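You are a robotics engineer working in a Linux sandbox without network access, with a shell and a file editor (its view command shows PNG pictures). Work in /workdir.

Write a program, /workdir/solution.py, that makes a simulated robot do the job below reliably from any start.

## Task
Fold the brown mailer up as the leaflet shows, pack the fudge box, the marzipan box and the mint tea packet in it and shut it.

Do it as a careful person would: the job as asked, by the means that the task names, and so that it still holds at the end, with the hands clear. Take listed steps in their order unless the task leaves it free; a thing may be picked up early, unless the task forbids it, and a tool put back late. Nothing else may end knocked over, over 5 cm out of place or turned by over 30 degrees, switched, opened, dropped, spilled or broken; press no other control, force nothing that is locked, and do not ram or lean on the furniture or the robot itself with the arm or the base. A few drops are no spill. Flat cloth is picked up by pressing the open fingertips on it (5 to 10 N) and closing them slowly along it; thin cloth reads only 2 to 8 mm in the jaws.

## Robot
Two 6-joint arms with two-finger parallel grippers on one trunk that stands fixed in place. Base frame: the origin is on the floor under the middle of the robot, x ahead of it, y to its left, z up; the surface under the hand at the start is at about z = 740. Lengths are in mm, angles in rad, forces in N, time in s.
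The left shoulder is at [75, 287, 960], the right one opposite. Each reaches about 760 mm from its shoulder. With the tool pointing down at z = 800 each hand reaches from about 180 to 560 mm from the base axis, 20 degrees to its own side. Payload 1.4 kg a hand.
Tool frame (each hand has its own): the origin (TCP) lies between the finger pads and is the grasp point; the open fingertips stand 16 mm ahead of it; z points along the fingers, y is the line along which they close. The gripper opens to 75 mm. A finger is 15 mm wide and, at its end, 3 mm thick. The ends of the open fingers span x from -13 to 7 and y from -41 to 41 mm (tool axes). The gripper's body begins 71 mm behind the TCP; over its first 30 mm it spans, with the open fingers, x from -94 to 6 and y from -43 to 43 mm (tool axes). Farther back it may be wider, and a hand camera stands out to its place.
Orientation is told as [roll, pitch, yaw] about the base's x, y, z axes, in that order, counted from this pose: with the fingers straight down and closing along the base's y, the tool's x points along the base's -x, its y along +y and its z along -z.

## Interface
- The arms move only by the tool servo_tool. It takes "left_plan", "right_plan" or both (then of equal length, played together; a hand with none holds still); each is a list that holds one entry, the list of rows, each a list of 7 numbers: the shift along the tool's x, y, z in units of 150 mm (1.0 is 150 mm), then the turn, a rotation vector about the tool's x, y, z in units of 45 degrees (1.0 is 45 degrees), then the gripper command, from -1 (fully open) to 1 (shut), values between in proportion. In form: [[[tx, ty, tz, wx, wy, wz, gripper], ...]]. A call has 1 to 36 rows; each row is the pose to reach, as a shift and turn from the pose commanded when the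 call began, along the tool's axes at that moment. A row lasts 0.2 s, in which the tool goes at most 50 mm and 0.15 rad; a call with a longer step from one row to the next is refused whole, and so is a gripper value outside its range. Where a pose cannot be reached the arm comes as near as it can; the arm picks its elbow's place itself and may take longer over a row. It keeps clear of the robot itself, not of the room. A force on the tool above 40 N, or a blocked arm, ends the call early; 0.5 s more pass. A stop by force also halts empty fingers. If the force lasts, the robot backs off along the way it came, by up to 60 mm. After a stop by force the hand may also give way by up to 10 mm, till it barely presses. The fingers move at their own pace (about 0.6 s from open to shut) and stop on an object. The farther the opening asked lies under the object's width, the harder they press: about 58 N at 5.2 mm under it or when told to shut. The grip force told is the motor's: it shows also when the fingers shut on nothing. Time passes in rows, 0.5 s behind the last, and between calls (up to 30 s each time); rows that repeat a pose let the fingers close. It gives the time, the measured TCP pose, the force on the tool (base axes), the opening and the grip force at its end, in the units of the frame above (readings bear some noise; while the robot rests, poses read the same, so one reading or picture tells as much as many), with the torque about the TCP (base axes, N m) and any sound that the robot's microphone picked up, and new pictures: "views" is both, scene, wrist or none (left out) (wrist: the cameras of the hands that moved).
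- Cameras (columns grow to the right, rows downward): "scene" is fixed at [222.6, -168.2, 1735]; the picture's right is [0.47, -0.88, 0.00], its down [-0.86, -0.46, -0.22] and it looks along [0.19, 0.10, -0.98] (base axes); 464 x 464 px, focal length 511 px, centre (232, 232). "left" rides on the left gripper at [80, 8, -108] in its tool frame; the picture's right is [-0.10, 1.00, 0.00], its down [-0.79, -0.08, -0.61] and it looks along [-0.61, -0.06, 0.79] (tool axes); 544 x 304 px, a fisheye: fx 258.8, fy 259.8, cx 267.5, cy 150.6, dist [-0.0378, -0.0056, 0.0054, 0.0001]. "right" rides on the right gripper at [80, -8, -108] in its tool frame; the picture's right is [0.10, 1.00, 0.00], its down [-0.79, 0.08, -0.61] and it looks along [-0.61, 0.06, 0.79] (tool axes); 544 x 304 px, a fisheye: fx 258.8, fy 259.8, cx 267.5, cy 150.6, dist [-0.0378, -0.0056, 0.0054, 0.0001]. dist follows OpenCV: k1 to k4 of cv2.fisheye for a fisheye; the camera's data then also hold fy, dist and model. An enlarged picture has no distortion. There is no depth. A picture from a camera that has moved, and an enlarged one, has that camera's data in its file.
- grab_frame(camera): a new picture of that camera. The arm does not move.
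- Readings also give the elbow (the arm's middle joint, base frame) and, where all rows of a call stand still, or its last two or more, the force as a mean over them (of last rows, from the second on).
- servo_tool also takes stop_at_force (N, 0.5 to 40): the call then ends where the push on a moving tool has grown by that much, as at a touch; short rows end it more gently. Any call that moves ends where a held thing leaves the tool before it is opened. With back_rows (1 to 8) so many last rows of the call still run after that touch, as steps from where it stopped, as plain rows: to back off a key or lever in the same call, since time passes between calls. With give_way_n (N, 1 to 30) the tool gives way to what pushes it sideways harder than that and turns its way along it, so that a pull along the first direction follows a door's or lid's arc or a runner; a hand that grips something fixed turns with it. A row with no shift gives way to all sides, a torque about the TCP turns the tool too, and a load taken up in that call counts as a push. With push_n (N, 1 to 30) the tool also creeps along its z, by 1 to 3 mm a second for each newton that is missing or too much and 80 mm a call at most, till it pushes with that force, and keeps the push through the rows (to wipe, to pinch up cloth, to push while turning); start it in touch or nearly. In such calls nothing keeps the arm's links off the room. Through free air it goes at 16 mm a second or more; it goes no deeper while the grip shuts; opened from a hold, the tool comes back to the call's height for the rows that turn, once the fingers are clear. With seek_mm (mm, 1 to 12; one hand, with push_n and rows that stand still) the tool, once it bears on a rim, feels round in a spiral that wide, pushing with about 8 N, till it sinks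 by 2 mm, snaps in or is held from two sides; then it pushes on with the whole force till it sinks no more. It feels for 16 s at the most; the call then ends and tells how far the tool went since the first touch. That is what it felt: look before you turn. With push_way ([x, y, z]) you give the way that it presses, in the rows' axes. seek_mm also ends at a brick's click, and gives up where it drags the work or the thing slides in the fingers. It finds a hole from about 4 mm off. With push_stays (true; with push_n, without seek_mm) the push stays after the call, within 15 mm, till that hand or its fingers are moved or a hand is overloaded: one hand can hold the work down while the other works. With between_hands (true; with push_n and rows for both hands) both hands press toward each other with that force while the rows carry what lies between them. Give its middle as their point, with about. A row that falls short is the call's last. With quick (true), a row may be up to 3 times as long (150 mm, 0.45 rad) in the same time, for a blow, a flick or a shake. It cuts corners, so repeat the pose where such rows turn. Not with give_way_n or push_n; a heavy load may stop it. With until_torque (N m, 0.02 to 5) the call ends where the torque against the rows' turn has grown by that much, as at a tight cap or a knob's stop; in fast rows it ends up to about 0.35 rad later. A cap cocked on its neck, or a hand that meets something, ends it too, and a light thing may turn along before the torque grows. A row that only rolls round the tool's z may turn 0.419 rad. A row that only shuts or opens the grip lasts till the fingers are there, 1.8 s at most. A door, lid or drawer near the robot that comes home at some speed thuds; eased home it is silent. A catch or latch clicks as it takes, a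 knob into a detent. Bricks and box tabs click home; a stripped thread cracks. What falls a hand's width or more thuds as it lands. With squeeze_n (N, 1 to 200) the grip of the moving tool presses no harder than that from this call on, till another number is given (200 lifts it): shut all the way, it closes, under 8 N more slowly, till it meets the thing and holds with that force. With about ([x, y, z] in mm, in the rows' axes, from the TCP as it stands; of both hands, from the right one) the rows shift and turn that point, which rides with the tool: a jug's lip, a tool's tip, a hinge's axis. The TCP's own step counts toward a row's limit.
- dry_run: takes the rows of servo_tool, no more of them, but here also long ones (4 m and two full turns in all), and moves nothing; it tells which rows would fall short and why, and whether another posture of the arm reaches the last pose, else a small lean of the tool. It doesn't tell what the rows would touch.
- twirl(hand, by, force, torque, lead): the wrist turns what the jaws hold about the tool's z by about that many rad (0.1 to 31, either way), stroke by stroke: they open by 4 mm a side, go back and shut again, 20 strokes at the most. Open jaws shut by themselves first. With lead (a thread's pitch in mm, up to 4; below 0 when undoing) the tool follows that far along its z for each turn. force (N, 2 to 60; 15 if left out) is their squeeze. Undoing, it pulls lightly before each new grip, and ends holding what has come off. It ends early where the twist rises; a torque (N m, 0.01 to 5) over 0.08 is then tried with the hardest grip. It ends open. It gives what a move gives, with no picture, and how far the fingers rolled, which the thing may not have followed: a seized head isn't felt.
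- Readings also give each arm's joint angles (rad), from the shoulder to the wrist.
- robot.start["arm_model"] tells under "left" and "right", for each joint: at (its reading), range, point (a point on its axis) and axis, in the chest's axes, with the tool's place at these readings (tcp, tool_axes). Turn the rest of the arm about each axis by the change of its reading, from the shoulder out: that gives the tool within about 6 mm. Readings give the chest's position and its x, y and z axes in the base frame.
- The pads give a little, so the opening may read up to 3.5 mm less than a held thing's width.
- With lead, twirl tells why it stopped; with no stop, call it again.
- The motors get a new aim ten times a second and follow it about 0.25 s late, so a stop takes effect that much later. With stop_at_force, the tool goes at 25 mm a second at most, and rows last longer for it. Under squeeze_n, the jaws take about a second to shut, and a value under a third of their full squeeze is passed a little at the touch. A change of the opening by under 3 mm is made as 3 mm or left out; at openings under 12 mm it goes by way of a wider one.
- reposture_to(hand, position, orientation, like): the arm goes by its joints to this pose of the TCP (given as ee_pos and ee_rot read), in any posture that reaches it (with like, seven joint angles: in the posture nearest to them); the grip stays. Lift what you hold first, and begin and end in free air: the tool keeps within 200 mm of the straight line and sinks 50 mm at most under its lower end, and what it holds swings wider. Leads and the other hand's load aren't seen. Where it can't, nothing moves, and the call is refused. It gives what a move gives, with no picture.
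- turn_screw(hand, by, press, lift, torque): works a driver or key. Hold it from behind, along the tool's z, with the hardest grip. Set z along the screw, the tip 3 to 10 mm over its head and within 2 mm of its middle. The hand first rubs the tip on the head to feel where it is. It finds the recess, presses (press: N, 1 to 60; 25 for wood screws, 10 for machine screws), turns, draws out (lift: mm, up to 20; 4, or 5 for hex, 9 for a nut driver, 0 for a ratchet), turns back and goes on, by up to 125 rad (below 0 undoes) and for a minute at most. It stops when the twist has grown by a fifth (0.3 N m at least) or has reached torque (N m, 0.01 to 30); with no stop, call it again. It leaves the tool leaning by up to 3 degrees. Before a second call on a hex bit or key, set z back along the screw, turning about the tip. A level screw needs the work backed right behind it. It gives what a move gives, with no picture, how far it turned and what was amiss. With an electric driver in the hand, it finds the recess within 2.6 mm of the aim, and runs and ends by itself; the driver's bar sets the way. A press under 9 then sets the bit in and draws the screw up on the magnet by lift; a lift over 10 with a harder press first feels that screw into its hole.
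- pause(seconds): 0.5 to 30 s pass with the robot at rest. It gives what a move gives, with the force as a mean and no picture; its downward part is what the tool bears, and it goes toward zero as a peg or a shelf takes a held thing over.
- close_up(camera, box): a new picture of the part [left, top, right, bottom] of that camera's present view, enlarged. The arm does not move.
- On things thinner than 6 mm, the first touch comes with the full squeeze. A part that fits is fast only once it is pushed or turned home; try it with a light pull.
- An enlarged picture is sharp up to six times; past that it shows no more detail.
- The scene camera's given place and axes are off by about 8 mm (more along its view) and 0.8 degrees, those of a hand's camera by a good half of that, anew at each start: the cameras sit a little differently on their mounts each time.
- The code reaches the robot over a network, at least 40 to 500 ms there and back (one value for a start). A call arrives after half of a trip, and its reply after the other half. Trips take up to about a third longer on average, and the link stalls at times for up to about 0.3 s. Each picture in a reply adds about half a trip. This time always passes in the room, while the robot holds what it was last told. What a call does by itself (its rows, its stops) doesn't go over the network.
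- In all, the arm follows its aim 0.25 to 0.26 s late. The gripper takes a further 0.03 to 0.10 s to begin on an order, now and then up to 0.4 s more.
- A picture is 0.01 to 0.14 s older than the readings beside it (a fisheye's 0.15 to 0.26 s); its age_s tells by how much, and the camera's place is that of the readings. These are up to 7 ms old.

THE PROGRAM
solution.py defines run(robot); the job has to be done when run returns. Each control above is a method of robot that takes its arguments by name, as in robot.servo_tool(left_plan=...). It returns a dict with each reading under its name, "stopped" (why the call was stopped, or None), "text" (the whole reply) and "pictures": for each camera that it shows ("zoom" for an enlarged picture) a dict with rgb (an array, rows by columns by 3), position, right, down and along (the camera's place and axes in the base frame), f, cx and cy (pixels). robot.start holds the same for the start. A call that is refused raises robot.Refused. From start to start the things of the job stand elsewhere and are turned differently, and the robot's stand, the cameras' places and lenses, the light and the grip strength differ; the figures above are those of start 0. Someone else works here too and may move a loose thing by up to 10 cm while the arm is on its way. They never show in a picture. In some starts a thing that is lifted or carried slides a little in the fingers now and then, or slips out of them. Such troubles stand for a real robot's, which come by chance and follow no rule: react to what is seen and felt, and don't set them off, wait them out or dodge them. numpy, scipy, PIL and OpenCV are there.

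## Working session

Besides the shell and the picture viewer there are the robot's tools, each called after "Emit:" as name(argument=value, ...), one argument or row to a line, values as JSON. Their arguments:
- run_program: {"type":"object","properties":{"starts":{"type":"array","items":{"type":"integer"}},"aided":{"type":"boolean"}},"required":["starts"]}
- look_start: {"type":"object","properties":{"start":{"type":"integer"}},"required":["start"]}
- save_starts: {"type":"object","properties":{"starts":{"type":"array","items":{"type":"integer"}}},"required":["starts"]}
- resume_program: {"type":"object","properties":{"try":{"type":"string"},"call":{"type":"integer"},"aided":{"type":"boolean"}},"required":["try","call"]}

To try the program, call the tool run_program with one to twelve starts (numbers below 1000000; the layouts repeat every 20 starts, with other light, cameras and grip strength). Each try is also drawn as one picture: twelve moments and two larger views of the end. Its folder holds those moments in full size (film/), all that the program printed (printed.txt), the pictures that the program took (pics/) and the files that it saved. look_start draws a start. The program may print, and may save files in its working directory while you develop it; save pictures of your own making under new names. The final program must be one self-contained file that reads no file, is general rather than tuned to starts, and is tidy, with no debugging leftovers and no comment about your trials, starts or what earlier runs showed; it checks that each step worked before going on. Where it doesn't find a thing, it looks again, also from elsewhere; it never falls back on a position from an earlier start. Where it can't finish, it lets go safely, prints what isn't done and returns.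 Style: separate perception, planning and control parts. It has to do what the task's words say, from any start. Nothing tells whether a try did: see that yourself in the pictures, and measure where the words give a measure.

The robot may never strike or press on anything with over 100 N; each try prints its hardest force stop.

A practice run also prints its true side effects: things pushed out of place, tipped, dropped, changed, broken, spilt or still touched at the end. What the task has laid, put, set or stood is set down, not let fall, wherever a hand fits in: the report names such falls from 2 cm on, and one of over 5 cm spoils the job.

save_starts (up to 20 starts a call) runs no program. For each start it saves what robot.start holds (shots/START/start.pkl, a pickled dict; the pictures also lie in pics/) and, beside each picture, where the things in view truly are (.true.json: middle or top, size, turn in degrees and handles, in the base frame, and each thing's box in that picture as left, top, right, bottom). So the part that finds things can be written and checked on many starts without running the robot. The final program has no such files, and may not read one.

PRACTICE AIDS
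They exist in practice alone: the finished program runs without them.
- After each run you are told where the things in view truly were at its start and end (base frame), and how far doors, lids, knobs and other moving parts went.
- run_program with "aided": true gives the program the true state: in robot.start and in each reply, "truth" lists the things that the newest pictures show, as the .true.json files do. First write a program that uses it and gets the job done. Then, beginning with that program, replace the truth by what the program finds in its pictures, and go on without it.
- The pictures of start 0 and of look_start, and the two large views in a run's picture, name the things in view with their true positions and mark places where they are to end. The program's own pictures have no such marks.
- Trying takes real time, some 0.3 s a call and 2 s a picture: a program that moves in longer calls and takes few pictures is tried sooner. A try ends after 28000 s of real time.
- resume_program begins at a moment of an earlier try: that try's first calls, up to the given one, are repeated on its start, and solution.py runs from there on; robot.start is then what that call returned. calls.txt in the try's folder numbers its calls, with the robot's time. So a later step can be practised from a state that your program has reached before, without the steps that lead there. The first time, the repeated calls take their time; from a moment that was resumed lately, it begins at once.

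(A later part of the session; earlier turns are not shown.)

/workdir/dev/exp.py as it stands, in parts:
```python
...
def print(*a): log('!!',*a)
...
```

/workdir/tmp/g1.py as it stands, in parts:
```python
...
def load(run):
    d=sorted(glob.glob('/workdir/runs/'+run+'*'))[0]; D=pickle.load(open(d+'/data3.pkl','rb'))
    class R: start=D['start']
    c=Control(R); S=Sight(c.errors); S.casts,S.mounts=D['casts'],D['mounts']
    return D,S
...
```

Emit:
run_program(
  starts=[49,41,42,52,53,48,47,40],
  aided=true,
)

```text
start 49: the program ran to its end; ended at 835 s after 318 calls; force stops 0; side effects: none; picture: runs/152_start49/film.png
truly, at the start (base frame, mm): brown mailer middle [409.0, 113.0, 741.0], turned -93.0 degrees; fudge box middle [565.0, 299.0, 749.0], turned -146.0 degrees; brown mailer inside top [413.0, 112.0, 743.0], turned -93.0 degrees; marzipan box middle [415.0, -169.0, 749.0], turned -38.0 degrees; mint tea packet middle [585.0, -213.0, 749.0], turned -86.0 degrees; brown mailer right inner wall middle [397.0, -81.0, 741.0], turned to 0.0 degrees (shut 90.0, open 0.0); brown mailer right wall top middle [399.0, -47.0, 741.0], turned to 0.0 degrees (shut 90.0, open 0.0); brown mailer right front ear middle [313.0, 2.0, 741.0], turned to -0.0 degrees (shut 90.0, open 0.0); brown mailer right outer wall middle [401.0, -12.0, 741.0], turned to -0.0 degrees (shut 90.0, open 0.0); brown mailer right back ear middle [491.0, -9.0, 741.0], turned to 0.0 degrees (shut 90.0, open 0.0); brown mailer left front ear middle [327.0, 234.0, 741.0], turned to -0.0 degrees (shut 90.0, open 0.0); brown mailer front wall middle [319.0, 118.0, 741.0], turned to 0.0 degrees (shut 90.0, open 0.0); brown mailer left outer wall middle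 [416.0, 237.0, 741.0], turned to -0.0 degrees (shut 90.0, open 0.0); brown mailer left wall top middle [418.0, 272.0, 741.0], turned to 0.0 degrees (shut 90.0, open 0.0); long slat middle [461.0, -303.0, 770.0], turned -180.0 degrees; brown mailer back wall middle [499.0, 107.0, 741.0], turned to -0.0 degrees (shut 90.0, open 0.0)
truly, at the end (base frame, mm): brown mailer middle [356.0, 27.0, 741.0], turned -88.0 degrees; brown mailer left wall top middle [353.0, 118.0, 805.0], turned to 78.8 degrees (shut 90.0, open 0.0); brown mailer right wall top middle [358.0, -63.0, 805.0], turned to 80.7 degrees (shut 90.0, open 0.0); brown mailer left outer wall middle [353.0, 121.0, 773.0], turned to 89.7 degrees (shut 90.0, open 0.0); brown mailer left inner wall middle [353.0, 114.0, 775.0], turned to 100.4 degrees (shut 90.0, open 0.0); brown mailer right outer wall middle [359.0, -66.0, 773.0], turned to 89.6 degrees (shut 90.0, open 0.0); brown mailer right inner wall middle [358.0, -59.0, 775.0], turned to 98.6 degrees (shut 90.0, open 0.0); brown mailer right lid wing middle [359.0, -53.0, 779.0], turned to 93.6 degrees (shut 90.0, open 0.0); long slat middle [461.0, -303.0, 770.0], turned -180.0 degrees; brown mailer lid middle [357.0, 27.0, 802.0], turned to 91.5 degrees (shut 90.0, open 0.0); short slat middle [461.0, -343.0, 770.0], turned -180.0 degrees; brown mailer front wall middle [297.0, 26.0, 773.0], turned to 89.3 degrees (shut 90.0, open 0.0); brown mailer tuck flap middle [300.0, 26.0, 772.0], turned to 88.1 degrees (shut 90.0, open 0.0); long slat middle [461.0, -383.0, 770.0], turned -180.0 degrees; slat stand middle [461.0, -363.0, 752.0], turned -90.0 degrees; short slat middle [461.0, -423.0, 770.0], turned -180.0 degrees
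truly, parts that move: brown mailer right inner wall turns from 90 (shut) to 0 (open) degrees: 0 at the start, 0 to 108 on the way, 98.6 at the end; brown mailer right wall top turns from 90 (shut) to 0 (open) degrees: 0 at the start, 0 to 98.9 on the way, 80.7 at the end; brown mailer right front ear turns from 90 (shut) to 0 (open) degrees: -0 at the start, -14.7 to 142 on the way, 89.5 at the end; brown mailer right outer wall turns from 90 (shut) to 0 (open) degrees: -0 at the start, -0 to 90.4 on the way, 89.6 at the end; brown mailer right back ear turns from 90 (shut) to 0 (open) degrees: 0 at the start, 0 to 154.2 on the way, 89.5 at the end; brown mailer left front ear turns from 90 (shut) to 0 (open) degrees: -0 at the start, -14.7 to 144.2 on the way, 89.5 at the end; brown mailer front wall turns from 90 (shut) to 0 (open) degrees: 0 at the start, 0 to 143.3 on the way, 89.3 at the end; brown mailer left outer wall turns from 90 (shut) to 0 (open) degrees: -0 at the start, -0 to 90.4 on the way, 89.7 at the end

start 41: the program ran to its end; ended at 992 s after 326 calls; force stops 0; side effects: none; picture: runs/152_start41/film.png
truly, at the start (base frame, mm): brown mailer middle [379.0, 29.0, 741.0], turned -77.0 degrees; fudge box middle [516.0, 246.0, 749.0], turned -25.0 degrees; brown mailer inside top [382.0, 30.0, 743.0], turned -77.0 degrees; marzipan box middle [363.0, -273.0, 749.0], turned 38.0 degrees; mint tea packet middle [530.0, -155.0, 749.0], turned 134.0 degrees; brown mailer left front ear middle [266.0, 123.0, 741.0], turned to -0.0 degrees (shut 90.0, open 0.0); brown mailer left outer wall middle [351.0, 151.0, 741.0], turned to -0.0 degrees (shut 90.0, open 0.0); brown mailer left wall top middle [343.0, 185.0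, 741.0], turned to 0.0 degrees (shut 90.0, open 0.0); brown mailer front wall middle [291.0, 9.0, 741.0], turned to 0.0 degrees (shut 90.0, open 0.0); brown mailer left inner wall middle [336.0, 218.0, 741.0], turned to 0.0 degrees (shut 90.0, open 0.0); brown mailer left back ear middle [440.0, 162.0, 741.0], turned to 0.0 degrees (shut 90.0, open 0.0); brown mailer back wall middle [467.0, 49.0, 741.0], turned to -0.0 degrees (shut 90.0, open 0.0); brown mailer right front ear middle [317.0, -104.0, 741.0], turned to -0.0 degrees (shut 90.0, open 0.0); brown mailer right outer wall middle [406.0, -93.0, 741.0], turned to -0.0 degrees (shut 90.0, open 0.0); brown mailer left lid wing middle [531.0, 171.0, 741.0], turned to 0.0 degrees (shut 90.0, open 0.0); brown mailer right wall top middle [414.0, -127.0, 741.0], turned to 0.0 degrees (shut 90.0, open 0.0)
truly, at the end (base frame, mm): brown mailer middle [355.0, 22.0, 741.0], turned -89.0 degrees; brown mailer left wall top middle [353.0, 112.0, 805.0], turned to 78.9 degrees (shut 90.0, open 0.0); brown mailer right wall top middle [357.0, -68.0, 805.0], turned to 81.3 degrees (shut 90.0, open 0.0); brown mailer left outer wall middle [353.0, 116.0, 773.0], turned to 89.7 degrees (shut 90.0, open 0.0); brown mailer left inner wall middle [353.0, 109.0, 775.0], turned to 100.3 degrees (shut 90.0, open 0.0); brown mailer right outer wall middle [357.0, -71.0, 773.0], turned to 89.6 degrees (shut 90.0, open 0.0); brown mailer right inner wall middle [357.0, -64.0, 775.0], turned to 97.9 degrees (shut 90.0, open 0.0); long slat middle [411.0, -353.0, 770.0], turned -180.0 degrees; brown mailer lid middle [356.0, 22.0, 802.0], turned to 91.5 degrees (shut 90.0, open 0.0); brown mailer front wall middle [296.0, 21.0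, 773.0], turned to 89.4 degrees (shut 90.0, open 0.0); brown mailer tuck flap middle [299.0, 21.0, 772.0], turned to 88.1 degrees (shut 90.0, open 0.0); short slat middle [411.0, -393.0, 770.0], turned -180.0 degrees; brown mailer back wall middle [414.0, 24.0, 773.0], turned to 90.8 degrees (shut 90.0, open 0.0); slat stand middle [411.0, -413.0, 752.0], turned -90.0 degrees; long slat middle [411.0, -433.0, 770.0], turned -180.0 degrees; waste strainer middle [311.0, 481.0, 765.0], turned -90.0 degrees
truly, parts that move: brown mailer left front ear turns from 90 (shut) to 0 (open) degrees: -0 at the start, -15.1 to 143.5 on the way, 89.5 at the end; brown mailer left outer wall turns from 90 (shut) to 0 (open) degrees: -0 at the start, -0 to 90.5 on the way, 89.7 at the end; brown mailer left wall top turns from 90 (shut) to 0 (open) degrees: 0 at the start, 0 to 84.3 on the way, 78.9 at the end; brown mailer front wall turns from 90 (shut) to 0 (open) degrees: 0 at the start, 0 to 143.5 on the way, 89.4 at the end; brown mailer left inner wall turns from 90 (shut) to 0 (open) degrees: 0 at the start, 0 to 111.2 on the way, 100.3 at the end; brown mailer left back ear turns from 90 (shut) to 0 (open) degrees: 0 at the start, 0 to 151.7 on the way, 89.5 at the end; brown mailer back wall turns from 90 (shut) to 0 (open) degrees: -0 at the start, -0 to 91.5 on the way, 90.8 at the end; brown mailer right front ear turns from 90 (shut) to 0 (open) degrees: -0 at the start, -15.1 to 142.6 on the way, 89.5 at the end

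start 42: the program ran to its end; ended at 881 s after 326 calls; force stops 0; side effects: none; picture: runs/152_start42/film.png
truly, at the start (base frame, mm): brown mailer middle [343.0, 41.0, 741.0], turned -59.0 degrees; fudge box middle [593.0, 267.0, 749.0], turned -36.0 degrees; brown mailer inside top [346.0, 43.0, 743.0], turned -59.0 degrees; marzipan box middle [282.0, -226.0, 749.0], turned 26.0 degrees; mint tea packet middle [597.0, -202.0, 749.0], turned -40.0 degrees; brown mailer left back ear middle [360.0, 187.0, 741.0], turned to 0.0 degrees (shut 90.0, open 0.0); brown mailer right front ear middle [326.0, -104.0, 741.0], turned to -0.0 degrees (shut 90.0, open 0.0); brown mailer left lid wing middle [444.0, 224.0, 741.0], turned to 0.0 degrees (shut 90.0, open 0.0); brown mailer right inner wall middle [442.0, -126.0, 741.0], turned to 0.0 degrees (shut 90.0, open 0.0); brown mailer right wall top middle [425.0, -96.0, 741.0], turned to 0.0 degrees (shut 90.0, open 0.0); long slat middle [411.0, -303.0, 770.0], turned -180.0 degrees; brown mailer right outer wall middle [407.0, -66.0, 741.0], turned to -0.0 degrees (shut 90.0, open 0.0); brown mailer left outer wall middle [279.0, 148.0, 741.0], turned to -0.0 degrees (shut 90.0, open 0.0); brown mailer back wall middle [421.0, 87.0, 741.0], turned to -0.0 degrees (shut 90.0, open 0.0); brown mailer left wall top middle [261.0, 178.0, 741.0], turned to 0.0 degrees (shut 90.0, open 0.0); brown mailer lid middle [497.0, 133.0, 741.0], turned to -0.0 degrees (shut 90.0, open 0.0)
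truly, at the end (base frame, mm): brown mailer middle [347.0, 23.0, 741.0], turned -86.0 degrees; brown mailer left wall top middle [341.0, 113.0, 805.0], turned to 80.4 degrees (shut 90.0, open 0.0); brown mailer right wall top middle [353.0, -67.0, 805.0], turned to 80.9 degrees (shut 90.0, open 0.0); brown mailer left outer wall middle [341.0, 117.0, 773.0], turned to 89.6 degrees (shut 90.0, open 0.0); brown mailer right outer wall middle [353.0, -70.0, 773.0], turned to 89.6 degrees (shut 90.0, open 0.0); brown mailer left inner wall middle [341.0, 109.0, 775.0], turned to 98.8 degrees (shut 90.0, open 0.0); brown mailer right inner wall middle [353.0, -63.0, 775.0], turned to 98.4 degrees (shut 90.0, open 0.0); brown mailer right lid wing middle [353.0, -56.0, 779.0], turned to 96.5 degrees (shut 90.0, open 0.0); long slat middle [411.0, -303.0, 770.0], turned -180.0 degrees; short slat middle [411.0, -343.0, 770.0], turned -180.0 degrees; brown mailer lid middle [348.0, 23.0, 802.0], turned to 91.5 degrees (shut 90.0, open 0.0); long slat middle [411.0, -383.0, 770.0], turned -180.0 degrees; brown mailer front wall middle [288.0, 19.0, 773.0], turned to 89.3 degrees (shut 90.0, open 0.0); brown mailer tuck flap middle [291.0, 20.0, 772.0], turned to 88.1 degrees (shut 90.0, open 0.0); slat stand middle [411.0, -363.0, 752.0], turned -90.0 degrees; brown mailer back wall middle [405.0, 27.0, 773.0], turned to 90.8 degrees (shut 90.0, open 0.0)
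truly, parts that move: brown mailer left back ear turns from 90 (shut) to 0 (open) degrees: 0 at the start, 0 to 156.1 on the way, 89.5 at the end; brown mailer right front ear turns from 90 (shut) to 0 (open) degrees: -0 at the start, -13.9 to 144.7 on the way, 89.5 at the end; brown mailer left lid wing turns from 90 (shut) to 0 (open) degrees: 0 at the start, 0 to 164.9 on the way, 96.4 at the end; brown mailer right inner wall turns from 90 (shut) to 0 (open) degrees: 0 at the start, 0 to 105.6 on the way, 98.4 at the end; brown mailer right wall top turns from 90 (shut) to 0 (open) degrees: 0 at the start, 0 to 98.1 on the way, 80.9 at the end; brown mailer right outer wall turns from 90 (shut) to 0 (open) degrees: -0 at the start, -0 to 90.4 on the way, 89.6 at the end; brown mailer left outer wall turns from 90 (shut) to 0 (open) degrees: -0 at the start, -0 to 91.3 on the way, 89.6 at the end; brown mailer back wall turns from 90 (shut) to 0 (open) degrees: -0 at the start, -0 to 91.2 on the way, 90.8 at the end

start 52: the program ran to its end; ended at 858 s after 309 calls; force stops 0; side effects: none; picture: runs/152_start52/film.png
truly, at the start (base frame, mm): brown mailer middle [315.0, 97.0, 741.0], turned -89.0 degrees; fudge box middle [535.0, 305.0, 749.0], turned -120.0 degrees; brown mailer inside top [319.0, 97.0, 743.0], turned -89.0 degrees; marzipan box middle [308.0, -214.0, 749.0], turned 102.0 degrees; mint tea packet middle [496.0, -128.0, 749.0], turned -164.0 degrees; brown mailer left back ear middle [402.0, 215.0, 741.0], turned to 0.0 degrees (shut 90.0, open 0.0); brown mailer left outer wall middle [313.0, 222.0, 741.0], turned to -0.0 degrees (shut 90.0, open 0.0); brown mailer left wall top middle [312.0, 257.0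, 741.0], turned to 0.0 degrees (shut 90.0, open 0.0); brown mailer left inner wall middle [312.0, 291.0, 741.0], turned to 0.0 degrees (shut 90.0, open 0.0); brown mailer right wall top middle [318.0, -63.0, 741.0], turned to 0.0 degrees (shut 90.0, open 0.0); brown mailer right inner wall middle [319.0, -97.0, 741.0], turned to 0.0 degrees (shut 90.0, open 0.0); brown mailer right front ear middle [228.0, -21.0, 741.0], turned to -0.0 degrees (shut 90.0, open 0.0); brown mailer right outer wall middle [318.0, -28.0, 741.0], turned to -0.0 degrees (shut 90.0, open 0.0); brown mailer left lid wing middle [494.0, 206.0, 741.0], turned to 0.0 degrees (shut 90.0, open 0.0); brown mailer back wall middle [406.0, 99.0, 741.0], turned to -0.0 degrees (shut 90.0, open 0.0); brown mailer left front ear middle [224.0, 211.0, 741.0], turned to -0.0 degrees (shut 90.0, open 0.0)
truly, at the end (base frame, mm): brown mailer middle [357.0, 24.0, 741.0], turned -89.0 degrees; brown mailer left wall top middle [356.0, 115.0, 805.0], turned to 79.6 degrees (shut 90.0, open 0.0); brown mailer right wall top middle [358.0, -66.0, 805.0], turned to 81.1 degrees (shut 90.0, open 0.0); brown mailer left outer wall middle [356.0, 118.0, 773.0], turned to 89.6 degrees (shut 90.0, open 0.0); brown mailer right outer wall middle [358.0, -69.0, 773.0], turned to 89.6 degrees (shut 90.0, open 0.0); brown mailer left inner wall middle [356.0, 111.0, 775.0], turned to 99.6 degrees (shut 90.0, open 0.0); brown mailer right inner wall middle [358.0, -62.0, 775.0], turned to 98.1 degrees (shut 90.0, open 0.0); long slat middle [411.0, -303.0, 770.0], turned -180.0 degrees; short slat middle [411.0, -343.0, 770.0], turned -180.0 degrees; brown mailer lid middle [357.0, 24.0, 802.0], turned to 91.5 degrees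 (shut 90.0, open 0.0); brown mailer front wall middle [297.0, 24.0, 773.0], turned to 89.3 degrees (shut 90.0, open 0.0); long slat middle [411.0, -383.0, 770.0], turned -180.0 degrees; slat stand middle [411.0, -363.0, 752.0], turned -90.0 degrees; brown mailer back wall middle [415.0, 25.0, 773.0], turned to 90.8 degrees (shut 90.0, open 0.0); short slat middle [411.0, -423.0, 770.0], turned -180.0 degrees; waste strainer middle [311.0, 531.0, 765.0], turned -90.0 degrees
truly, parts that move: brown mailer left back ear turns from 90 (shut) to 0 (open) degrees: 0 at the start, 0 to 152.7 on the way, 89.5 at the end; brown mailer left outer wall turns from 90 (shut) to 0 (open) degrees: -0 at the start, -0 to 90.6 on the way, 89.6 at the end; brown mailer left wall top turns from 90 (shut) to 0 (open) degrees: 0 at the start, 0 to 82.5 on the way, 79.6 at the end; brown mailer left inner wall turns from 90 (shut) to 0 (open) degrees: 0 at the start, 0 to 110.9 on the way, 99.6 at the end; brown mailer right wall top turns from 90 (shut) to 0 (open) degrees: 0 at the start, 0 to 98.3 on the way, 81.1 at the end; brown mailer right inner wall turns from 90 (shut) to 0 (open) degrees: 0 at the start, 0 to 107.6 on the way, 98.1 at the end; brown mailer right front ear turns from 90 (shut) to 0 (open) degrees: -0 at the start, -16.7 to 142.3 on the way, 89.5 at the end; brown mailer right outer wall turns from 90 (shut) to 0 (open) degrees: -0 at the start, -0 to 90.4 on the way, 89.6 at the end

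start 53: the program ran to its end; ended at 817 s after 312 calls; force stops 0; side effects: none; picture: runs/152_start53/film.png
truly, at the start (base frame, mm): brown mailer middle [328.0, 97.0, 741.0], turned -97.0 degrees; fudge box middle [485.0, 295.0, 749.0], turned 16.0 degrees; brown mailer inside top [332.0, 97.0, 743.0], turned -97.0 degrees; marzipan box middle [394.0, -239.0, 749.0], turned -155.0 degrees; mint tea packet middle [445.0, -133.0, 749.0], turned 156.0 degrees; brown mailer right inner wall middle [305.0, -96.0, 741.0], turned to 0.0 degrees (shut 90.0, open 0.0); brown mailer right wall top middle [309.0, -62.0, 741.0], turned to 0.0 degrees (shut 90.0, open 0.0); brown mailer right outer wall middle [313.0, -27.0, 741.0], turned to -0.0 degrees (shut 90.0, open 0.0); brown mailer right back ear middle [402.0, -29.0, 741.0], turned to 0.0 degrees (shut 90.0, open 0.0); brown mailer right front ear middle [225.0, -8.0, 741.0], turned to -0.0 degrees (shut 90.0, open 0.0); long slat middle [361.0, -303.0, 770.0], turned -180.0 degrees; brown mailer front wall middle [238.0, 108.0, 741.0], turned to 0.0 degrees (shut 90.0, open 0.0); brown mailer left outer wall middle [343.0, 221.0, 741.0], turned to -0.0 degrees (shut 90.0, open 0.0); brown mailer left front ear middle [253.0, 223.0, 741.0], turned to -0.0 degrees (shut 90.0, open 0.0); brown mailer left wall top middle [347.0, 256.0, 741.0], turned to 0.0 degrees (shut 90.0, open 0.0); brown mailer right lid wing middle [494.0, -29.0, 741.0], turned to 0.0 degrees (shut 90.0, open 0.0)
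truly, at the end (base frame, mm): brown mailer middle [350.0, 27.0, 741.0], turned -90.0 degrees; brown mailer left wall top middle [351.0, 117.0, 805.0], turned to 79.5 degrees (shut 90.0, open 0.0); brown mailer right wall top middle [350.0, -63.0, 805.0], turned to 80.7 degrees (shut 90.0, open 0.0); brown mailer left outer wall middle [351.0, 120.0, 773.0], turned to 89.7 degrees (shut 90.0, open 0.0); long slat middle [361.0, -302.0, 770.0], turned 180.0 degrees; brown mailer right outer wall middle [350.0, -67.0, 773.0], turned to 89.6 degrees (shut 90.0, open 0.0); brown mailer left inner wall middle [351.0, 113.0, 775.0], turned to 99.7 degrees (shut 90.0, open 0.0); brown mailer right inner wall middle [350.0, -59.0, 775.0], turned to 98.6 degrees (shut 90.0, open 0.0); short slat middle [361.0, -343.0, 770.0], turned 180.0 degrees; brown mailer lid middle [351.0, 27.0, 802.0], turned to 91.5 degrees (shut 90.0, open 0.0); long slat middle [361.0, -383.0, 770.0], turned 180.0 degrees; slat stand middle [361.0, -363.0, 752.0], turned -90.0 degrees; brown mailer front wall middle [291.0, 27.0, 773.0], turned to 89.3 degrees (shut 90.0, open 0.0); short slat middle [361.0, -423.0, 770.0], turned 180.0 degrees; thumb screw middle [351.0, 531.0, 779.0], turned -90.0 degrees; waste strainer middle [261.0, 531.0, 765.0], turned -90.0 degrees
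truly, parts that move: brown mailer right inner wall turns from 90 (shut) to 0 (open) degrees: 0 at the start, 0 to 105.5 on the way, 98.6 at the end; brown mailer right wall top turns from 90 (shut) to 0 (open) degrees: 0 at the start, 0 to 98.8 on the way, 80.7 at the end; brown mailer right outer wall turns from 90 (shut) to 0 (open) degrees: -0 at the start, -0 to 90.4 on the way, 89.6 at the end; brown mailer right back ear turns from 90 (shut) to 0 (open) degrees: 0 at the start, 0 to 156.4 on the way, 89.5 at the end; brown mailer right front ear turns from 90 (shut) to 0 (open) degrees: -0 at the start, -17 to 143.7 on the way, 89.5 at the end; brown mailer front wall turns from 90 (shut) to 0 (open) degrees: 0 at the start, 0 to 144 on the way, 89.3 at the end; brown mailer left outer wall turns from 90 (shut) to 0 (open) degrees: -0 at the start, -0 to 90.4 on the way, 89.7 at the end; brown mailer left front ear turns from 90 (shut) to 0 (open) degrees: -0 at the start, -17 to 142.6 on the way, 89.5 at the end

start 48: the program ran to its end; ended at 886 s after 307 calls; force stops 0; side effects: none; picture: runs/152_start48/film.png
truly, at the start (base frame, mm): brown mailer middle [378.0, 103.0, 741.0], turned -75.0 degrees; fudge box middle [491.0, 356.0, 749.0], turned -148.0 degrees; brown mailer inside top [382.0, 104.0, 743.0], turned -75.0 degrees; marzipan box middle [360.0, -174.0, 749.0], turned 133.0 degrees; mint tea packet middle [566.0, -54.0, 749.0], turned -12.0 degrees; brown mailer left wall top middle [336.0, 258.0, 741.0], turned to -0.0 degrees (shut 90.0, open 0.0); brown mailer left outer wall middle [345.0, 224.0, 741.0], turned to -0.0 degrees (shut 90.0, open 0.0); brown mailer left inner wall middle [326.0, 291.0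, 741.0], turned to -0.0 degrees (shut 90.0, open 0.0); brown mailer left back ear middle [433.0, 239.0, 741.0], turned to 0.0 degrees (shut 90.0, open 0.0); short slat middle [411.0, -373.0, 770.0], turned -180.0 degrees; long slat middle [411.0, -333.0, 770.0], turned -180.0 degrees; brown mailer left front ear middle [261.0, 192.0, 741.0], turned to -0.0 degrees (shut 90.0, open 0.0); short slat middle [411.0, -293.0, 770.0], turned -180.0 degrees; slat stand middle [411.0, -313.0, 752.0], turned -90.0 degrees; brown mailer back wall middle [465.0, 127.0, 741.0], turned to -0.0 degrees (shut 90.0, open 0.0); brown mailer left lid wing middle [524.0, 253.0, 742.0], turned to 0.0 degrees (shut 90.0, open 0.0)
truly, at the end (base frame, mm): brown mailer middle [355.0, 26.0, 741.0], turned -88.0 degrees; brown mailer left wall top middle [352.0, 116.0, 805.0], turned to 79.4 degrees (shut 90.0, open 0.0); brown mailer right wall top middle [357.0, -64.0, 805.0], turned to 80.6 degrees (shut 90.0, open 0.0); long slat middle [411.0, -253.0, 770.0], turned -180.0 degrees; brown mailer left outer wall middle [352.0, 120.0, 773.0], turned to 89.7 degrees (shut 90.0, open 0.0); brown mailer left inner wall middle [352.0, 113.0, 775.0], turned to 99.9 degrees (shut 90.0, open 0.0); brown mailer right outer wall middle [357.0, -67.0, 773.0], turned to 89.6 degrees (shut 90.0, open 0.0); short slat middle [411.0, -293.0, 770.0], turned -180.0 degrees; brown mailer right inner wall middle [357.0, -60.0, 775.0], turned to 98.6 degrees (shut 90.0, open 0.0); long slat middle [411.0, -333.0, 770.0], turned -180.0 degrees; slat stand middle [411.0, -313.0, 752.0], turned -90.0 degrees; brown mailer lid middle [355.0, 26.0, 802.0], turned to 91.5 degrees (shut 90.0, open 0.0); short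 slat middle [411.0, -373.0, 770.0], turned -180.0 degrees; brown mailer front wall middle [295.0, 24.0, 773.0], turned to 89.4 degrees (shut 90.0, open 0.0); brown mailer back wall middle [413.0, 28.0, 773.0], turned to 90.8 degrees (shut 90.0, open 0.0); waste strainer middle [311.0, 581.0, 765.0], turned -90.0 degrees
truly, parts that move: brown mailer left wall top turns from 90 (shut) to 0 (open) degrees: -0 at the start, -0 to 81.4 on the way, 79.4 at the end; brown mailer left outer wall turns from 90 (shut) to 0 (open) degrees: -0 at the start, -0 to 90.4 on the way, 89.7 at the end; brown mailer left inner wall turns from 90 (shut) to 0 (open) degrees: -0 at the start, -0 to 112.5 on the way, 99.9 at the end; brown mailer left back ear turns from 90 (shut) to 0 (open) degrees: 0 at the start, 0 to 153.6 on the way, 89.5 at the end; brown mailer left front ear turns from 90 (shut) to 0 (open) degrees: -0 at the start, -17.2 to 143.6 on the way, 89.5 at the end; brown mailer back wall turns from 90 (shut) to 0 (open) degrees: -0 at the start, -0 to 92.3 on the way, 90.8 at the end; brown mailer left lid wing turns from 90 (shut) to 0 (open) degrees: 0 at the start, 0 to 165 on the way, 95.8 at the end; brown mailer right front ear turns from 90 (shut) to 0 (open) degrees: -0 at the start, -17.2 to 142.3 on the way, 89.5 at the end

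start 47: the program ran to its end; ended at 826 s after 308 calls; force stops 0; side effects: none; picture: runs/152_start47/film.png
truly, at the start (base frame, mm): brown mailer middle [377.0, -80.0, 741.0], turned -100.0 degrees; fudge box middle [580.0, 123.0, 749.0], turned 114.0 degrees; brown mailer inside top [381.0, -81.0, 743.0], turned -100.0 degrees; marzipan box middle [288.0, -367.0, 749.0], turned 175.0 degrees; mint tea packet middle [508.0, -307.0, 749.0], turned 89.0 degrees; brown mailer left front ear middle [309.0, 50.0, 741.0], turned to -0.0 degrees (shut 90.0, open 0.0); brown mailer front wall middle [288.0, -65.0, 741.0], turned to 0.0 degrees (shut 90.0, open 0.0); brown mailer right wall top middle [349.0, -238.0, 741.0], turned to 0.0 degrees (shut 90.0, open 0.0); brown mailer right outer wall middle [355.0, -203.0, 741.0], turned to -0.0 degrees (shut 90.0, open 0.0); brown mailer right inner wall middle [343.0, -271.0, 741.0], turned to 0.0 degrees (shut 90.0, open 0.0); brown mailer right front ear middle [269.0, -179.0, 741.0], turned to -0.0 degrees (shut 90.0, open 0.0); brown mailer left outer wall middle [399.0, 43.0, 741.0], turned to -0.0 degrees (shut 90.0, open 0.0); brown mailer left wall top middle [405.0, 77.0, 741.0], turned to 0.0 degrees (shut 90.0, open 0.0); brown mailer right back ear middle [445.0, -210.0, 741.0], turned to 0.0 degrees (shut 90.0, open 0.0); brown mailer left inner wall middle [411.0, 111.0, 741.0], turned to 0.0 degrees (shut 90.0, open 0.0); brown mailer back wall middle [466.0, -96.0, 741.0], turned to -0.0 degrees (shut 90.0, open 0.0)
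truly, at the end (base frame, mm): brown mailer middle [368.0, 12.0, 741.0], turned -88.0 degrees; brown mailer left wall top middle [365.0, 102.0, 805.0], turned to 81.0 degrees (shut 90.0, open 0.0); brown mailer right wall top middle [370.0, -79.0, 805.0], turned to 78.2 degrees (shut 90.0, open 0.0); brown mailer left outer wall middle [365.0, 105.0, 773.0], turned to 89.6 degrees (shut 90.0, open 0.0); brown mailer right outer wall middle [370.0, -82.0, 773.0], turned to 89.7 degrees (shut 90.0, open 0.0); brown mailer right inner wall middle [370.0, -75.0, 775.0], turned to 101.0 degrees (shut 90.0, open 0.0); brown mailer left inner wall middle [365.0, 98.0, 775.0], turned to 98.3 degrees (shut 90.0, open 0.0); brown mailer right lid wing middle [371.0, -67.0, 779.0], turned to 96.9 degrees (shut 90.0, open 0.0); thumb screw middle [401.0, 381.0, 779.0], turned -90.0 degrees; waste strainer middle [311.0, 381.0, 765.0], turned -90.0 degrees; brown mailer lid middle [368.0, 12.0, 802.0], turned to 91.5 degrees (shut 90.0, open 0.0); brown mailer front wall middle [308.0, 10.0, 773.0], turned to 89.4 degrees (shut 90.0, open 0.0); brown mailer tuck flap middle [312.0, 10.0, 772.0], turned to 88.1 degrees (shut 90.0, open 0.0); waste cover middle [491.0, 381.0, 765.0], turned -90.0 degrees; brown mailer back wall middle [426.0, 13.0, 773.0], turned to 90.8 degrees (shut 90.0, open 0.0); waste bowl middle [311.0, 471.0, 780.0], turned -90.0 degrees
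truly, parts that move: brown mailer left front ear turns from 90 (shut) to 0 (open) degrees: -0 at the start, -14.3 to 141.8 on the way, 89.5 at the end; brown mailer front wall turns from 90 (shut) to 0 (open) degrees: 0 at the start, 0 to 143.1 on the way, 89.4 at the end; brown mailer right wall top turns from 90 (shut) to 0 (open) degrees: 0 at the start, 0 to 80 on the way, 78.2 at the end; brown mailer right outer wall turns from 90 (shut) to 0 (open) degrees: -0 at the start, -0 to 90.4 on the way, 89.7 at the end; brown mailer right inner wall turns from 90 (shut) to 0 (open) degrees: 0 at the start, 0 to 111.3 on the way, 101 at the end; brown mailer right front ear turns from 90 (shut) to 0 (open) degrees: -0 at the start, -14.3 to 143.4 on the way, 89.5 at the end; brown mailer left outer wall turns from 90 (shut) to 0 (open) degrees: -0 at the start, -0 to 90.4 on the way, 89.6 at the end; brown mailer left wall top turns from 90 (shut) to 0 (open) degrees: 0 at the start, 0 to 99.3 on the way, 81 at the end

start 40: the program ran to its end; ended at 984 s after 364 calls; force stops 0; side effects: none; picture: runs/152_start40/film.png
truly, at the start (base frame, mm): brown mailer middle [307.0, -45.0, 741.0], turned -65.0 degrees; fudge box middle [508.0, 228.0, 749.0], turned -31.0 degrees; brown mailer inside top [311.0, -44.0, 743.0], turned -65.0 degrees; marzipan box middle [251.0, -256.0, 749.0], turned -16.0 degrees; mint tea packet middle [545.0, -277.0, 749.0], turned 94.0 degrees; brown mailer right wall top middle [374.0, -191.0, 741.0], turned to 0.0 degrees (shut 90.0, open 0.0); brown mailer right outer wall middle [360.0, -159.0, 741.0], turned to -0.0 degrees (shut 90.0, open 0.0); brown mailer right inner wall middle [389.0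, -222.0, 741.0], turned to 0.0 degrees (shut 90.0, open 0.0); brown mailer right front ear middle [275.0, -188.0, 741.0], turned to -0.0 degrees (shut 90.0, open 0.0); brown mailer right back ear middle [437.0, -114.0, 741.0], turned to 0.0 degrees (shut 90.0, open 0.0); brown mailer left outer wall middle [255.0, 68.0, 741.0], turned to -0.0 degrees (shut 90.0, open 0.0); brown mailer left wall top middle [240.0, 100.0, 741.0], turned to 0.0 degrees (shut 90.0, open 0.0); brown mailer front wall middle [225.0, -83.0, 741.0], turned to 0.0 degrees (shut 90.0, open 0.0); brown mailer left back ear middle [340.0, 97.0, 741.0], turned to 0.0 degrees (shut 90.0, open 0.0); brown mailer left inner wall middle [226.0, 131.0, 741.0], turned to 0.0 degrees (shut 90.0, open 0.0); brown mailer left front ear middle [178.0, 23.0, 741.0], turned to -0.0 degrees (shut 90.0, open 0.0)
truly, at the end (base frame, mm): brown mailer middle [354.0, 32.0, 741.0], turned -89.0 degrees; brown mailer left wall top middle [352.0, 122.0, 805.0], turned to 80.2 degrees (shut 90.0, open 0.0); brown mailer right wall top middle [355.0, -58.0, 805.0], turned to 78.5 degrees (shut 90.0, open 0.0); brown mailer right outer wall middle [356.0, -62.0, 773.0], turned to 89.7 degrees (shut 90.0, open 0.0); brown mailer left outer wall middle [352.0, 125.0, 773.0], turned to 89.6 degrees (shut 90.0, open 0.0); brown mailer right inner wall middle [355.0, -54.0, 775.0], turned to 100.8 degrees (shut 90.0, open 0.0); brown mailer left inner wall middle [352.0, 118.0, 775.0], turned to 99.1 degrees (shut 90.0, open 0.0); thumb screw middle [351.0, 431.0, 779.0], turned -90.0 degrees; brown mailer lid middle [354.0, 32.0, 802.0], turned to 91.5 degrees (shut 90.0, open 0.0); waste strainer middle [261.0,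 431.0, 765.0], turned -90.0 degrees; brown mailer front wall middle [294.0, 31.0, 773.0], turned to 89.3 degrees (shut 90.0, open 0.0); brown mailer tuck flap middle [297.0, 31.0, 772.0], turned to 88.1 degrees (shut 90.0, open 0.0); long slat middle [361.0, -403.0, 770.0], turned -180.0 degrees; waste cover middle [441.0, 431.0, 765.0], turned -90.0 degrees; brown mailer back wall middle [412.0, 33.0, 773.0], turned to 90.8 degrees (shut 90.0, open 0.0); short slat middle [361.0, -443.0, 770.0], turned -180.0 degrees
truly, parts that move: brown mailer right wall top turns from 90 (shut) to 0 (open) degrees: 0 at the start, 0 to 80.1 on the way, 78.5 at the end; brown mailer right outer wall turns from 90 (shut) to 0 (open) degrees: -0 at the start, -0 to 90.6 on the way, 89.7 at the end; brown mailer right inner wall turns from 90 (shut) to 0 (open) degrees: 0 at the start, 0 to 111 on the way, 100.8 at the end; brown mailer right front ear turns from 90 (shut) to 0 (open) degrees: -0 at the start, -14.5 to 143.7 on the way, 89.5 at the end; brown mailer right back ear turns from 90 (shut) to 0 (open) degrees: 0 at the start, 0 to 151.5 on the way, 89.5 at the end; brown mailer left outer wall turns from 90 (shut) to 0 (open) degrees: -0 at the start, -0 to 90.4 on the way, 89.6 at the end; brown mailer left wall top turns from 90 (shut) to 0 (open) degrees: 0 at the start, 0 to 92 on the way, 80.2 at the end; brown mailer front wall turns from 90 (shut) to 0 (open) degrees: 0 at the start, 0 to 143.3 on the way, 89.3 at the end
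```

```bash
cd /workdir && ./sm 2>/dev/null | sed -e 's/EASED [lr] [-0-9.]* [a-z_]* [0-9]*//g' -e 's/packed? [a-z]* \[[^]]*\] (array(/P/g' | cut -c1-700
```

```text
--- 152_start40 [0] [1] @14 [2] @26 Lbe=1 @38 Lbe=4 @50 Lbe=30 @61 Lbe=89 [3] @73 Rbe=17 @84 Rbe=88 [4] @97 back=24  @110 back=35 [5] @114 front=0 base=35 @123 front=82 base=1 [6] @136 Lfe=83 [7] @149 Rfe=84 [8] @150 Rfe=84 @165 back=37 @191 Rout=91 Rin:96/100 [9] @195n6 Lfe=76 Lfe:76/82 @210n6 Lfe=86 
 !! rolling the left wall: a pose is out of reach
 @237 Lout=90 Ltop:84/80 [10] 
 !! packing the fudge box: it is not in the hand
 @246 packed? fudg False (array([-29., 207., 9]), '-1', 0) @264 P[0., 43., 12]), '1', 0) @278 P[3., -11., 12]), '-1', 0) @289 @301 P[1., -47., 12]), '0', 0) [11] @317 flap=55 lid=3 [12] @331n4 Rwing=101 [13] @343 Lwing=100 [14] shut? False -1.3~1.0 sh0.92 -0.4 @362n4 lid=85 lid:85/92 flap:100/88 shut? True 87.7~1.2 sh0.95 91.5 
END stage 14 cpu 58 calls 364 {'Rtop': 7
--- 152_start41 [0] [1] @15 @23 [2] @35 Lbe=19 @46 Lbe=89 [3] @58 Rbe=5 @70 Rbe=28 @81 Rbe=89 [4] @94 back=24  @107 back=37 [5] @111 front=0 base=37 @120 front=81 base=1 [6] @135n4 Lfe=85 [7] @148 Rfe=84 [8] @151n4 Lfe=85   @178 Lout=89 Ltop:84/79 Lin:96/100 Rbe:90/86 [9] @179 Rfe=84 @200 Rout=93 [10] @212 P[-0., 43., 12]), '-1', 0) 
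 !! packing the marzipan box: it is not in the hand
 @221 packed? marz False (array([-30., -314., 9]), '37', 0) @239 P[-3., -4., 12]), '1', 0) 
 !! packing the mint tea packet: the fingers do not get down beside it
 @247 
 !! packing the mint tea packet: it is not where it was
 @250 @262 P[4., -48., 12]), '1', 0) [11] @278 flap=57 lid=3 [12] @292n4sh0.85 Rwing=99 [13] @304 Lwing=99 [14] shut? False -1.4~1.1 sh0.87 -0.4 @324n6 lid=89 shut? True 88.4~1.0 sh0.90 91.5 
END stage 14 cpu 52 calls 326 {'Lfe': 90
--- 152_start42 [0] [1] @14 [2] @26 Lbe=1 @38 Lbe=4 @50 Lbe=24 @61 Lbe=90 [3] @73 Rbe=18 @84 Rbe=90 [4] @99 back=24 @114 back=38 [5] @118 front=0 base=37 @127 front=81 base=1 [6] @140 Lfe=83 [7] @155n4 Rfe=85 [8] @156 Lfe=83 @182 Lout=93 [9] @185n4 Rfe=86 @206 Rout=92 [10] @218 P[5., 41., 12]), '-1', 0) @229 @241 P[-1., -12., 12]), '0', 0) @252 @264 P[2., -51., 12]), '1', 0) [11] @280 flap=57 lid=4 [12] @294n4sh0.80 Rwing=99 [13] @306sh0.85 Lwing=99 [14] shut? False -1.1~1.1 sh0.85 0.4 @324n4 lid=85 lid:85/92 flap:100/88 shut? True 88.5~1.0 sh0.89 91.5 
END stage 14 cpu 53 calls 326 {'Lbe': 90
--- 152_start47 [0] [1] @14 [2] @26 Lbe=15 @37 Lbe=90 [3] @49 Rbe=15 @60 Rbe=88 [4] @75 back=25 @88 back=38 [5] @92 front=0 base=38 @101 front=80 base=3 [6] @117n6 Lfe=84 [7] @132n4 Rfe=85 [8] @133 Rfe=84 @159 Rout=91 Rtop:83/79 Rin:96/100 [9] @163n6 Lfe=81 @185 Lout=92 [10] @197 P[-1., 43., 12]), '-2', 0) @211 P[2., -9., 12]), '0', 0) @222 @234 P[1., -48., 12]), '-1', 0) [11] @250 flap=57 lid=3 [12] @264n4 Rwing=100 [13] @278n4 Lwing=100 [14] shut? False 0.5~0.7 sh0.86 -0.8 @298n6 lid=84 lid:84/92 flap:100/88 shut? False 85.1~2.5 sh0.90 91.5 @306 lid=85 lid:85/92 flap:100/88 shut? True 86.6~2.1 sh0.91 91.5 
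END stage 14 cpu 59 calls 308 {'Lfe': 90
--- 152_start48 [0] [1] @15 @23 [2] @35 Lbe=19 @46 Lbe=89 [3] @58 Rbe=17 @69 Rbe=90 [4] @82 back=22 @95 back=34 [5] @99 front=0 base=35 @108 front=82 base=1 [6] @121 Lfe=84 [7] @134 Rfe=84 [8] @135 Lfe=84 @150 back=37 @176 Lout=91 [9] @179n4 Rfe=85 @200 Rout=91 [10] @212 P[-2., 43., 12]), '0', 0) @226 P[-2., -2., 12]), '0', 0) @240 P[2., -44., 12]), '0', 0) [11] @256sh0.83 flap=56 lid=2 [12] @271n6sh0.81 Rwing=98 [13] @283 Lwing=100 [14] shut? False -1.4~1.1 sh0.89 0.8 @305n6 lid=89 Lwing:100/96 shut? True 87.7~1.2 sh0.92 91.5 
END stage 14 cpu 58 calls 307 {'Ltop': 7
--- 152_start49 [0] [1] @15 @24 @32 [2] @44 Lbe=19 @55 Lbe=90 [3] @67 Rbe=16 @78 Rbe=90 [4] @91 back=23 @104 back=37 [5] @108 front=0 base=37 @117 front=80 base=3 [6] @132n4 Lfe=85 [7] @145 Rfe=83 [8] @146 Lfe=84 @190 Lout=92 Rbe:88/84 Lin:96/100 [9] @193n4 Rfe=83 Rbe:88/84 @215 Rout=93 [10] @227 P[-4., 42., 12]), '0', 0) @241 P[-2., -5., 12]), '-1', 0) @255 P[6., -43., 12]), '2', 0) [11] @271sh0.85 flap=57 lid=2 [12] @286n6 Rwing=96 [13] @298 Lwing=100 [14] shut? False -2.6~1.1 sh0.88 -0.7 @316n4 lid=85 Lwing:100/93 lid:85/92 flap:100/88 shut? True 88.3~1.2 sh0.94 91.5 
END stage 14 cpu 50 calls 318 {'Rin': 99
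--- 152_start52 [0] [1] @15 @23 [2] @35 Lbe=19 @46 Lbe=89 [3] @58 Rbe=18 @69 Rbe=89 [4] @82 back=23  @95 back=31  @108 back=36 [5] @112 front=-0 base=36 @121 front=82 base=1 [6] @137n6 Lfe=78 Lfe:78/84 [7] @152n4 Rfe=84 Lfe:79/83 [8] @156n6 Lfe=78 Lfe:78/83 @180 Lout=91 Lin:96/100 [9] @183n4 Rfe=85  @204 Rout=92 [10] @216 P[-2., 43., 12]), '0', 0) @230 P[-2., -4., 12]), '0', 0) @244 P[-2., -46., 12]), '1', 0) [11] @260 flap=57 lid=4 [12] @274n4sh0.78 Rwing=99 [13] @288n4sh0.85 Lwing=100 [14] shut? False -1.4~0.7 sh0.85 -1.3 @307n4 lid=85 lid:85/92 flap:100/88 shut? True 89.0~1.0 sh0.96 91.5 
END stage 14 cpu 58 calls 309 {'Lbe': 90
--- 152_start53 [0] [1] 
 !! putting the mint tea packet aside: it is not in the hand
 @13 @23 [2] @35 Lbe=21 @46 Lbe=88 [3] @58 Rbe=18 @69 Rbe=90 [4] @82 back=24  @95 back=34 [5] @99 front=-0 base=35 @108 front=81 base=1 [6] @121 Lfe=83 [7] @136n4 Rfe=84 [8] @137 Lfe=83 @152 back=37 @175 Lout=89 Ltop:85/80 [9] @176 Rfe=82 @197sh0.85 Rout=93 [10] @209 P[-1., 42., 12]), '0', 0) 
 !! packing the marzipan box: it is not in the hand
 @218 packed? marz False (array([25., -307., 9]), '23', 0) @236 P[-1., -5., 12]), '1', 0) @250 P[3., -46., 12]), '0', 0) [11] @266 flap=56 lid=3 [12] @280n4 Rwing=99 [13] @292 Lwing=99 [14] shut? False -2.3~1.1 sh0.91 -1.2 @310n4 lid=86 lid:86/92 flap:100/88 shut? True 88.6~1.1 sh0.93 91.5 
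END stage 14 cpu 47 calls 312 {'Rin': 99
```

```bash
cd /workdir && ./lg 152_start40 130 9-9 | grep -B6 -A3 '^!!'; echo; ./lg 152_start41 130 10-10 | sed -n '/^fetch marz/,/^S@250/p' | grep -v "^ grab" | awk 'NR<9 || /mint/{p=(NR<9?0:1); print; next} p'; echo; ./lg 152_start49 110 8-8 | sed -n '12,48p' | awk 'NR<6 || NR%3==0'; grep -h "click\|thud" runs/152_*/log.txt | grep -v "click, click" | cut -c1-150 | head
```

```text
229 L[23 93 16] F[-9 -2 18] w9/15 Lin=100 Ltop=80 {'heard': 'click, click'}
230 L[23 93 16] F[-10 1 19] w9/15
231 L[23 93 15] F[-6 0 18] w9/15
232 L[23 94 14] F[-7 -3 18] w9/15
233 L[25 93 21] F[0 -1 -3] w8/58 M[362 6]-1 t1
234 L[-24 96 69] F[2 0 -4] w30 M[360 5]0 {'left hand out of reach, ap': "row 6 (row 6: the arm would meet the robot's body; short
!! rolling the left wall: a pose is out of reach
235 L[-70 93 125] F[3 -3 0] w54 back=88
236 R[-34 -92 81] F[2 -1 -4] w30
237 L[-42 213 171] F[-6 0 -2] w74 R[-39 -212 172] F[-5 0 0] w75

fetch marz [-1 7] 0 at [362 -266] yaw 38 merit 1.15 pitch 18 to [364 -161]
215 R[-50 -324 84] F[0 2 2] w75
216 R[-42 -321 47] F[0 0 3] w62
217 R[-44 -320 6] F[-4 0 17] w62
218 R[-43 -321 5] F[-4 0 17] w56/6
219 R[-41 -322 30] F[-1 0 -2] w44
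!! packing the marzipan box: it is not in the hand
220 R[-58 -335 94] F[1 1 -4] w68
fetch mint [1 7] 0 at [531 -148] yaw 134 merit 1.00 pitch 18 to [367 -160]
242 R[177 -212 87] F[-12 -3 -3] w75
243 R[130 -214 48] F[8 3 -1] w70
244 R[125 -213 22] F[-2 -1 5] w70 row 6 (right hand): the force on the tool changed by as much
245 R[129 -213 19] F[-10 -3 20] w69
!! packing the mint tea packet: the fingers do not get down beside it
246 R[166 -223 65] F[3 1 -3] w75
247 L[-49 213 174] F[1 1 0] w75 R[-63 -212 171] F[2 2 -1] w75
S@247 n2 sh0.92 d[1 4]0.1
fetch mint [-13 5] -1 at [534 -148] yaw 133 merit 1.03 pitch 18 to [368 -161]
248 R[188 -206 86] F[-12 -2 -4] w75
!! packing the mint tea packet: it is not where it was
249 R[219 -207 156] F[-8 -1 -6] w75
250 L[-54 213 174] F[1 1 0] w75 R[-100 -222 213] F[4 2 1] w75
S@250 n2 sh0.94 d[0 3]0.3

153 L[28 247 20] F[-1 1 3] w0 M[364 74]0
154 R[15 -102 21] F[-2 2 20] w2 M[365 73]0 t8 Rbe=88 Rout=8 back=87
155 L[27 213 16] F[4 4 -4] w0
156 R[15 -94 22] F[-5 -5 23] w2 Lin=4 Lout=8 Ltop=4 M[365 75]0 Rout=1
157 L[1 85 77] F[0 4 5] w60 Lbe=90 Lfe=90 Lin=12 Lout=90 Ltop=32 M[364 74]0
158 L[-9 77 45] F[-1 1 1] w36 row 7 (left hand): the held thing left the tool; the command Lin=48 Ltop=83 M[36
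161 L[21 92 18] F[-1 2 3] w9/55 Lin=111 Ltop=69 M[376 77]-5
164 L[21 94 16] F[-5 3 16] w10/14
167 L[20 94 15] F[-13 2 28] w10/13
170 L[21 94 15] F[-14 5 29] w10/15
173 L[21 94 15] F[-14 5 29] w10/14
176 L[21 94 15] F[-16 5 29] w10/15
179 L[21 94 15] F[-16 5 28] w10/15 Lin=103 Ltop=77
182 L[21 94 15] F[-16 7 25] w10/15 Lin=102 Ltop=79
185 L[20 95 12] F[-11 1 32] w10/14
188 L[-39 93 83] F[4 -2 -3] w30 M[376 77]-5 back=90 front=88
```

```bash
cd /workdir && ./lg 152_start42 130 2-2 | grep -v "^ glance" | sed -n '5,12p;17,24p;29,37p'; echo; ./lg 152_start47 130 14-14 | tail -24; ./lg 152_start53 130 1-1 | head -12
```

```text
17 R[69 -61 4] F[-4 -2 23] w60
18 R[69 -61 4] F[-4 -2 23] w60
19 L[96 138 54] F[0 1 3] w40
20 L[96 137 15] F[0 0 3] w40
21 L[92 138 4] F[-5 2 13] w40
22 L[92 132 4] F[3 13 16] w41/4
23 L[89 104 56] F[3 0 -3] w40
24 L[93 167 111] F[1 -1 -3] w40
28 R[72 -60 7] F[-5 -2 10] w60
29 R[68 -62 3] F[-4 -3 26] w60
30 R[68 -62 4] F[-1 -1 22] w60
31 L[95 136 56] F[0 0 3] w40
32 L[92 137 13] F[-1 0 3] w40
33 L[91 138 4] F[-1 0 18] w40
34 L[91 131 4] F[2 13 16] w41/5
35 L[87 104 54] F[2 1 -2] w40 Lbe=3 M[341 62]2
39 R[74 -55 69] F[0 0 3] w60
40 R[70 -58 7] F[-7 -6 12] w60
41 R[66 -62 2] F[-1 -2 27] w60
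42 R[66 -62 3] F[0 0 22] w60
43 L[96 135 54] F[0 0 4] w40
44 L[96 136 14] F[0 1 3] w40
45 L[93 138 4] F[2 1 14] w40
46 L[93 132 4] F[-5 15 15] w41/5
47 L[90 107 54] F[5 1 -3] w40 Lbe=51

291 L[-49 8 68] F[-3 2 13] w74 flap=88 lid=92
292 L[-52 10 66] F[0 4 22] w74
293 L[-48 5 72] F[0 0 0] w75
294 L[-47 5 207] F[0 0 -2] w75
295 L[-41 210 174] F[-3 0 0] w75 R[-39 -210 171] F[4 1 0] w75
296 L[-1 181 213] F[0 0 -3] w75 R[2 -181 211] F[0 0 -3] w75
297 L[11 210 242] F[0 0 -2] w75 R[16 -208 242] F[-1 0 -2] w75
298 L[-42 212 174] F[-6 0 -1] w75 R[-40 -214 173] F[-3 -1 0] w75
S@298 n6 sh0.91 lid=84~0.6 d[0 6]0.6 lid:84/92 flap:100/88
299 L[-30 136 82] F[0 1 2] w75
300 L[-36 209 174] F[-6 0 -1] w75
shut? False 85.1~2.5 sh0.90 91.5
301 L[-50 6 117] F[1 -1 2] w75
 glance sh0.83/61 [0 2 0] d[0 3]0.8 lid:86/92 flap:93/88
302 L[-55 8 68] F[-5 4 13] w74 M[368 12]2
303 L[-56 10 66] F[-4 3 22] w74
304 L[-51 4 72] F[-3 2 0] w75
305 L[-49 2 209] F[1 -1 -3] w75
306 L[-36 210 174] F[-6 -1 -1] w75 R[-44 -211 172] F[4 -1 0] w75
S@306 n2 sh0.90 lid=85~0.9 d[0 7]-0.2 lid:85/92 flap:100/88
307 L[-31 136 82] F[1 0 2] w75
308 L[-32 211 173] F[-5 0 -3] w75
shut? True 86.6~2.1 sh0.91 91.5
END stage 14 cpu 59 calls 308 {'Lfe': 90, 'front': 89, 'Rtop': 78, 'Rout': 90, 'Rin': 101, 'Rfe': 90, 'Lout': 90, 'Ltop': 81, 'Rbe
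--- 152_start53
== 1 make room
fetch mint [0 0] 0 at [445 -133] yaw -24 merit 1.16 pitch 18 to [513 -155]
7 R[117 -207 88] F[1 -1 2] w75
8 R[127 -206 48] F[-1 0 2] w70
9 R[128 -205 4] F[0 -1 2] w70
10 R[130 -206 4] F[-1 0 2] w0
11 R[130 -207 28] F[2 2 -4] w0
!! putting the mint tea packet aside: it is not in the hand
12 R[110 -199 93] F[1 0 -4] w24
13 L[-63 203 174] F[4 1 1] w75 R[-9 -214 172] F[1 1 -1] w75
S@13 n2 sh0.98 d[-1 0]0.2
```

```bash
cd /workdir && python3 - <<'EOF'
import glob,json,cv2,numpy as np
o=[]
for run in ('152_start41','146_start21'):
    for f in sorted(glob.glob(f'/workdir/runs/{run}/pics/*_right.json')):
        j=json.load(open(f)); p=np.array(j['position'])
        if p[0]>440 and p[2]<1010: o.append(f[:-4]+'png'); print(f[-28:],p)
ims=[cv2.imread(f) for f in o[:6]]; ims+=[0*ims[0]]*(len(ims)%2)
cv2.imwrite('tmp/a.png',np.vstack([np.hstack(ims[i:i+2]) for i in range(0,len(ims),2)]))
EOF
```

```text
_start41/pics/288_right.json [ 633.6 -230.7  947.2]
_start41/pics/295_right.json [ 640.5 -230.1  948.5]
_start41/pics/298_right.json [ 631.4 -226.3  952.6]
_start21/pics/314_right.json [ 643.8 -218.8  951.1]
_start21/pics/316_right.json [ 584.8 -287.6 1008. ]
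_start21/pics/322_right.json [ 592.5 -226.6  942.8]
```

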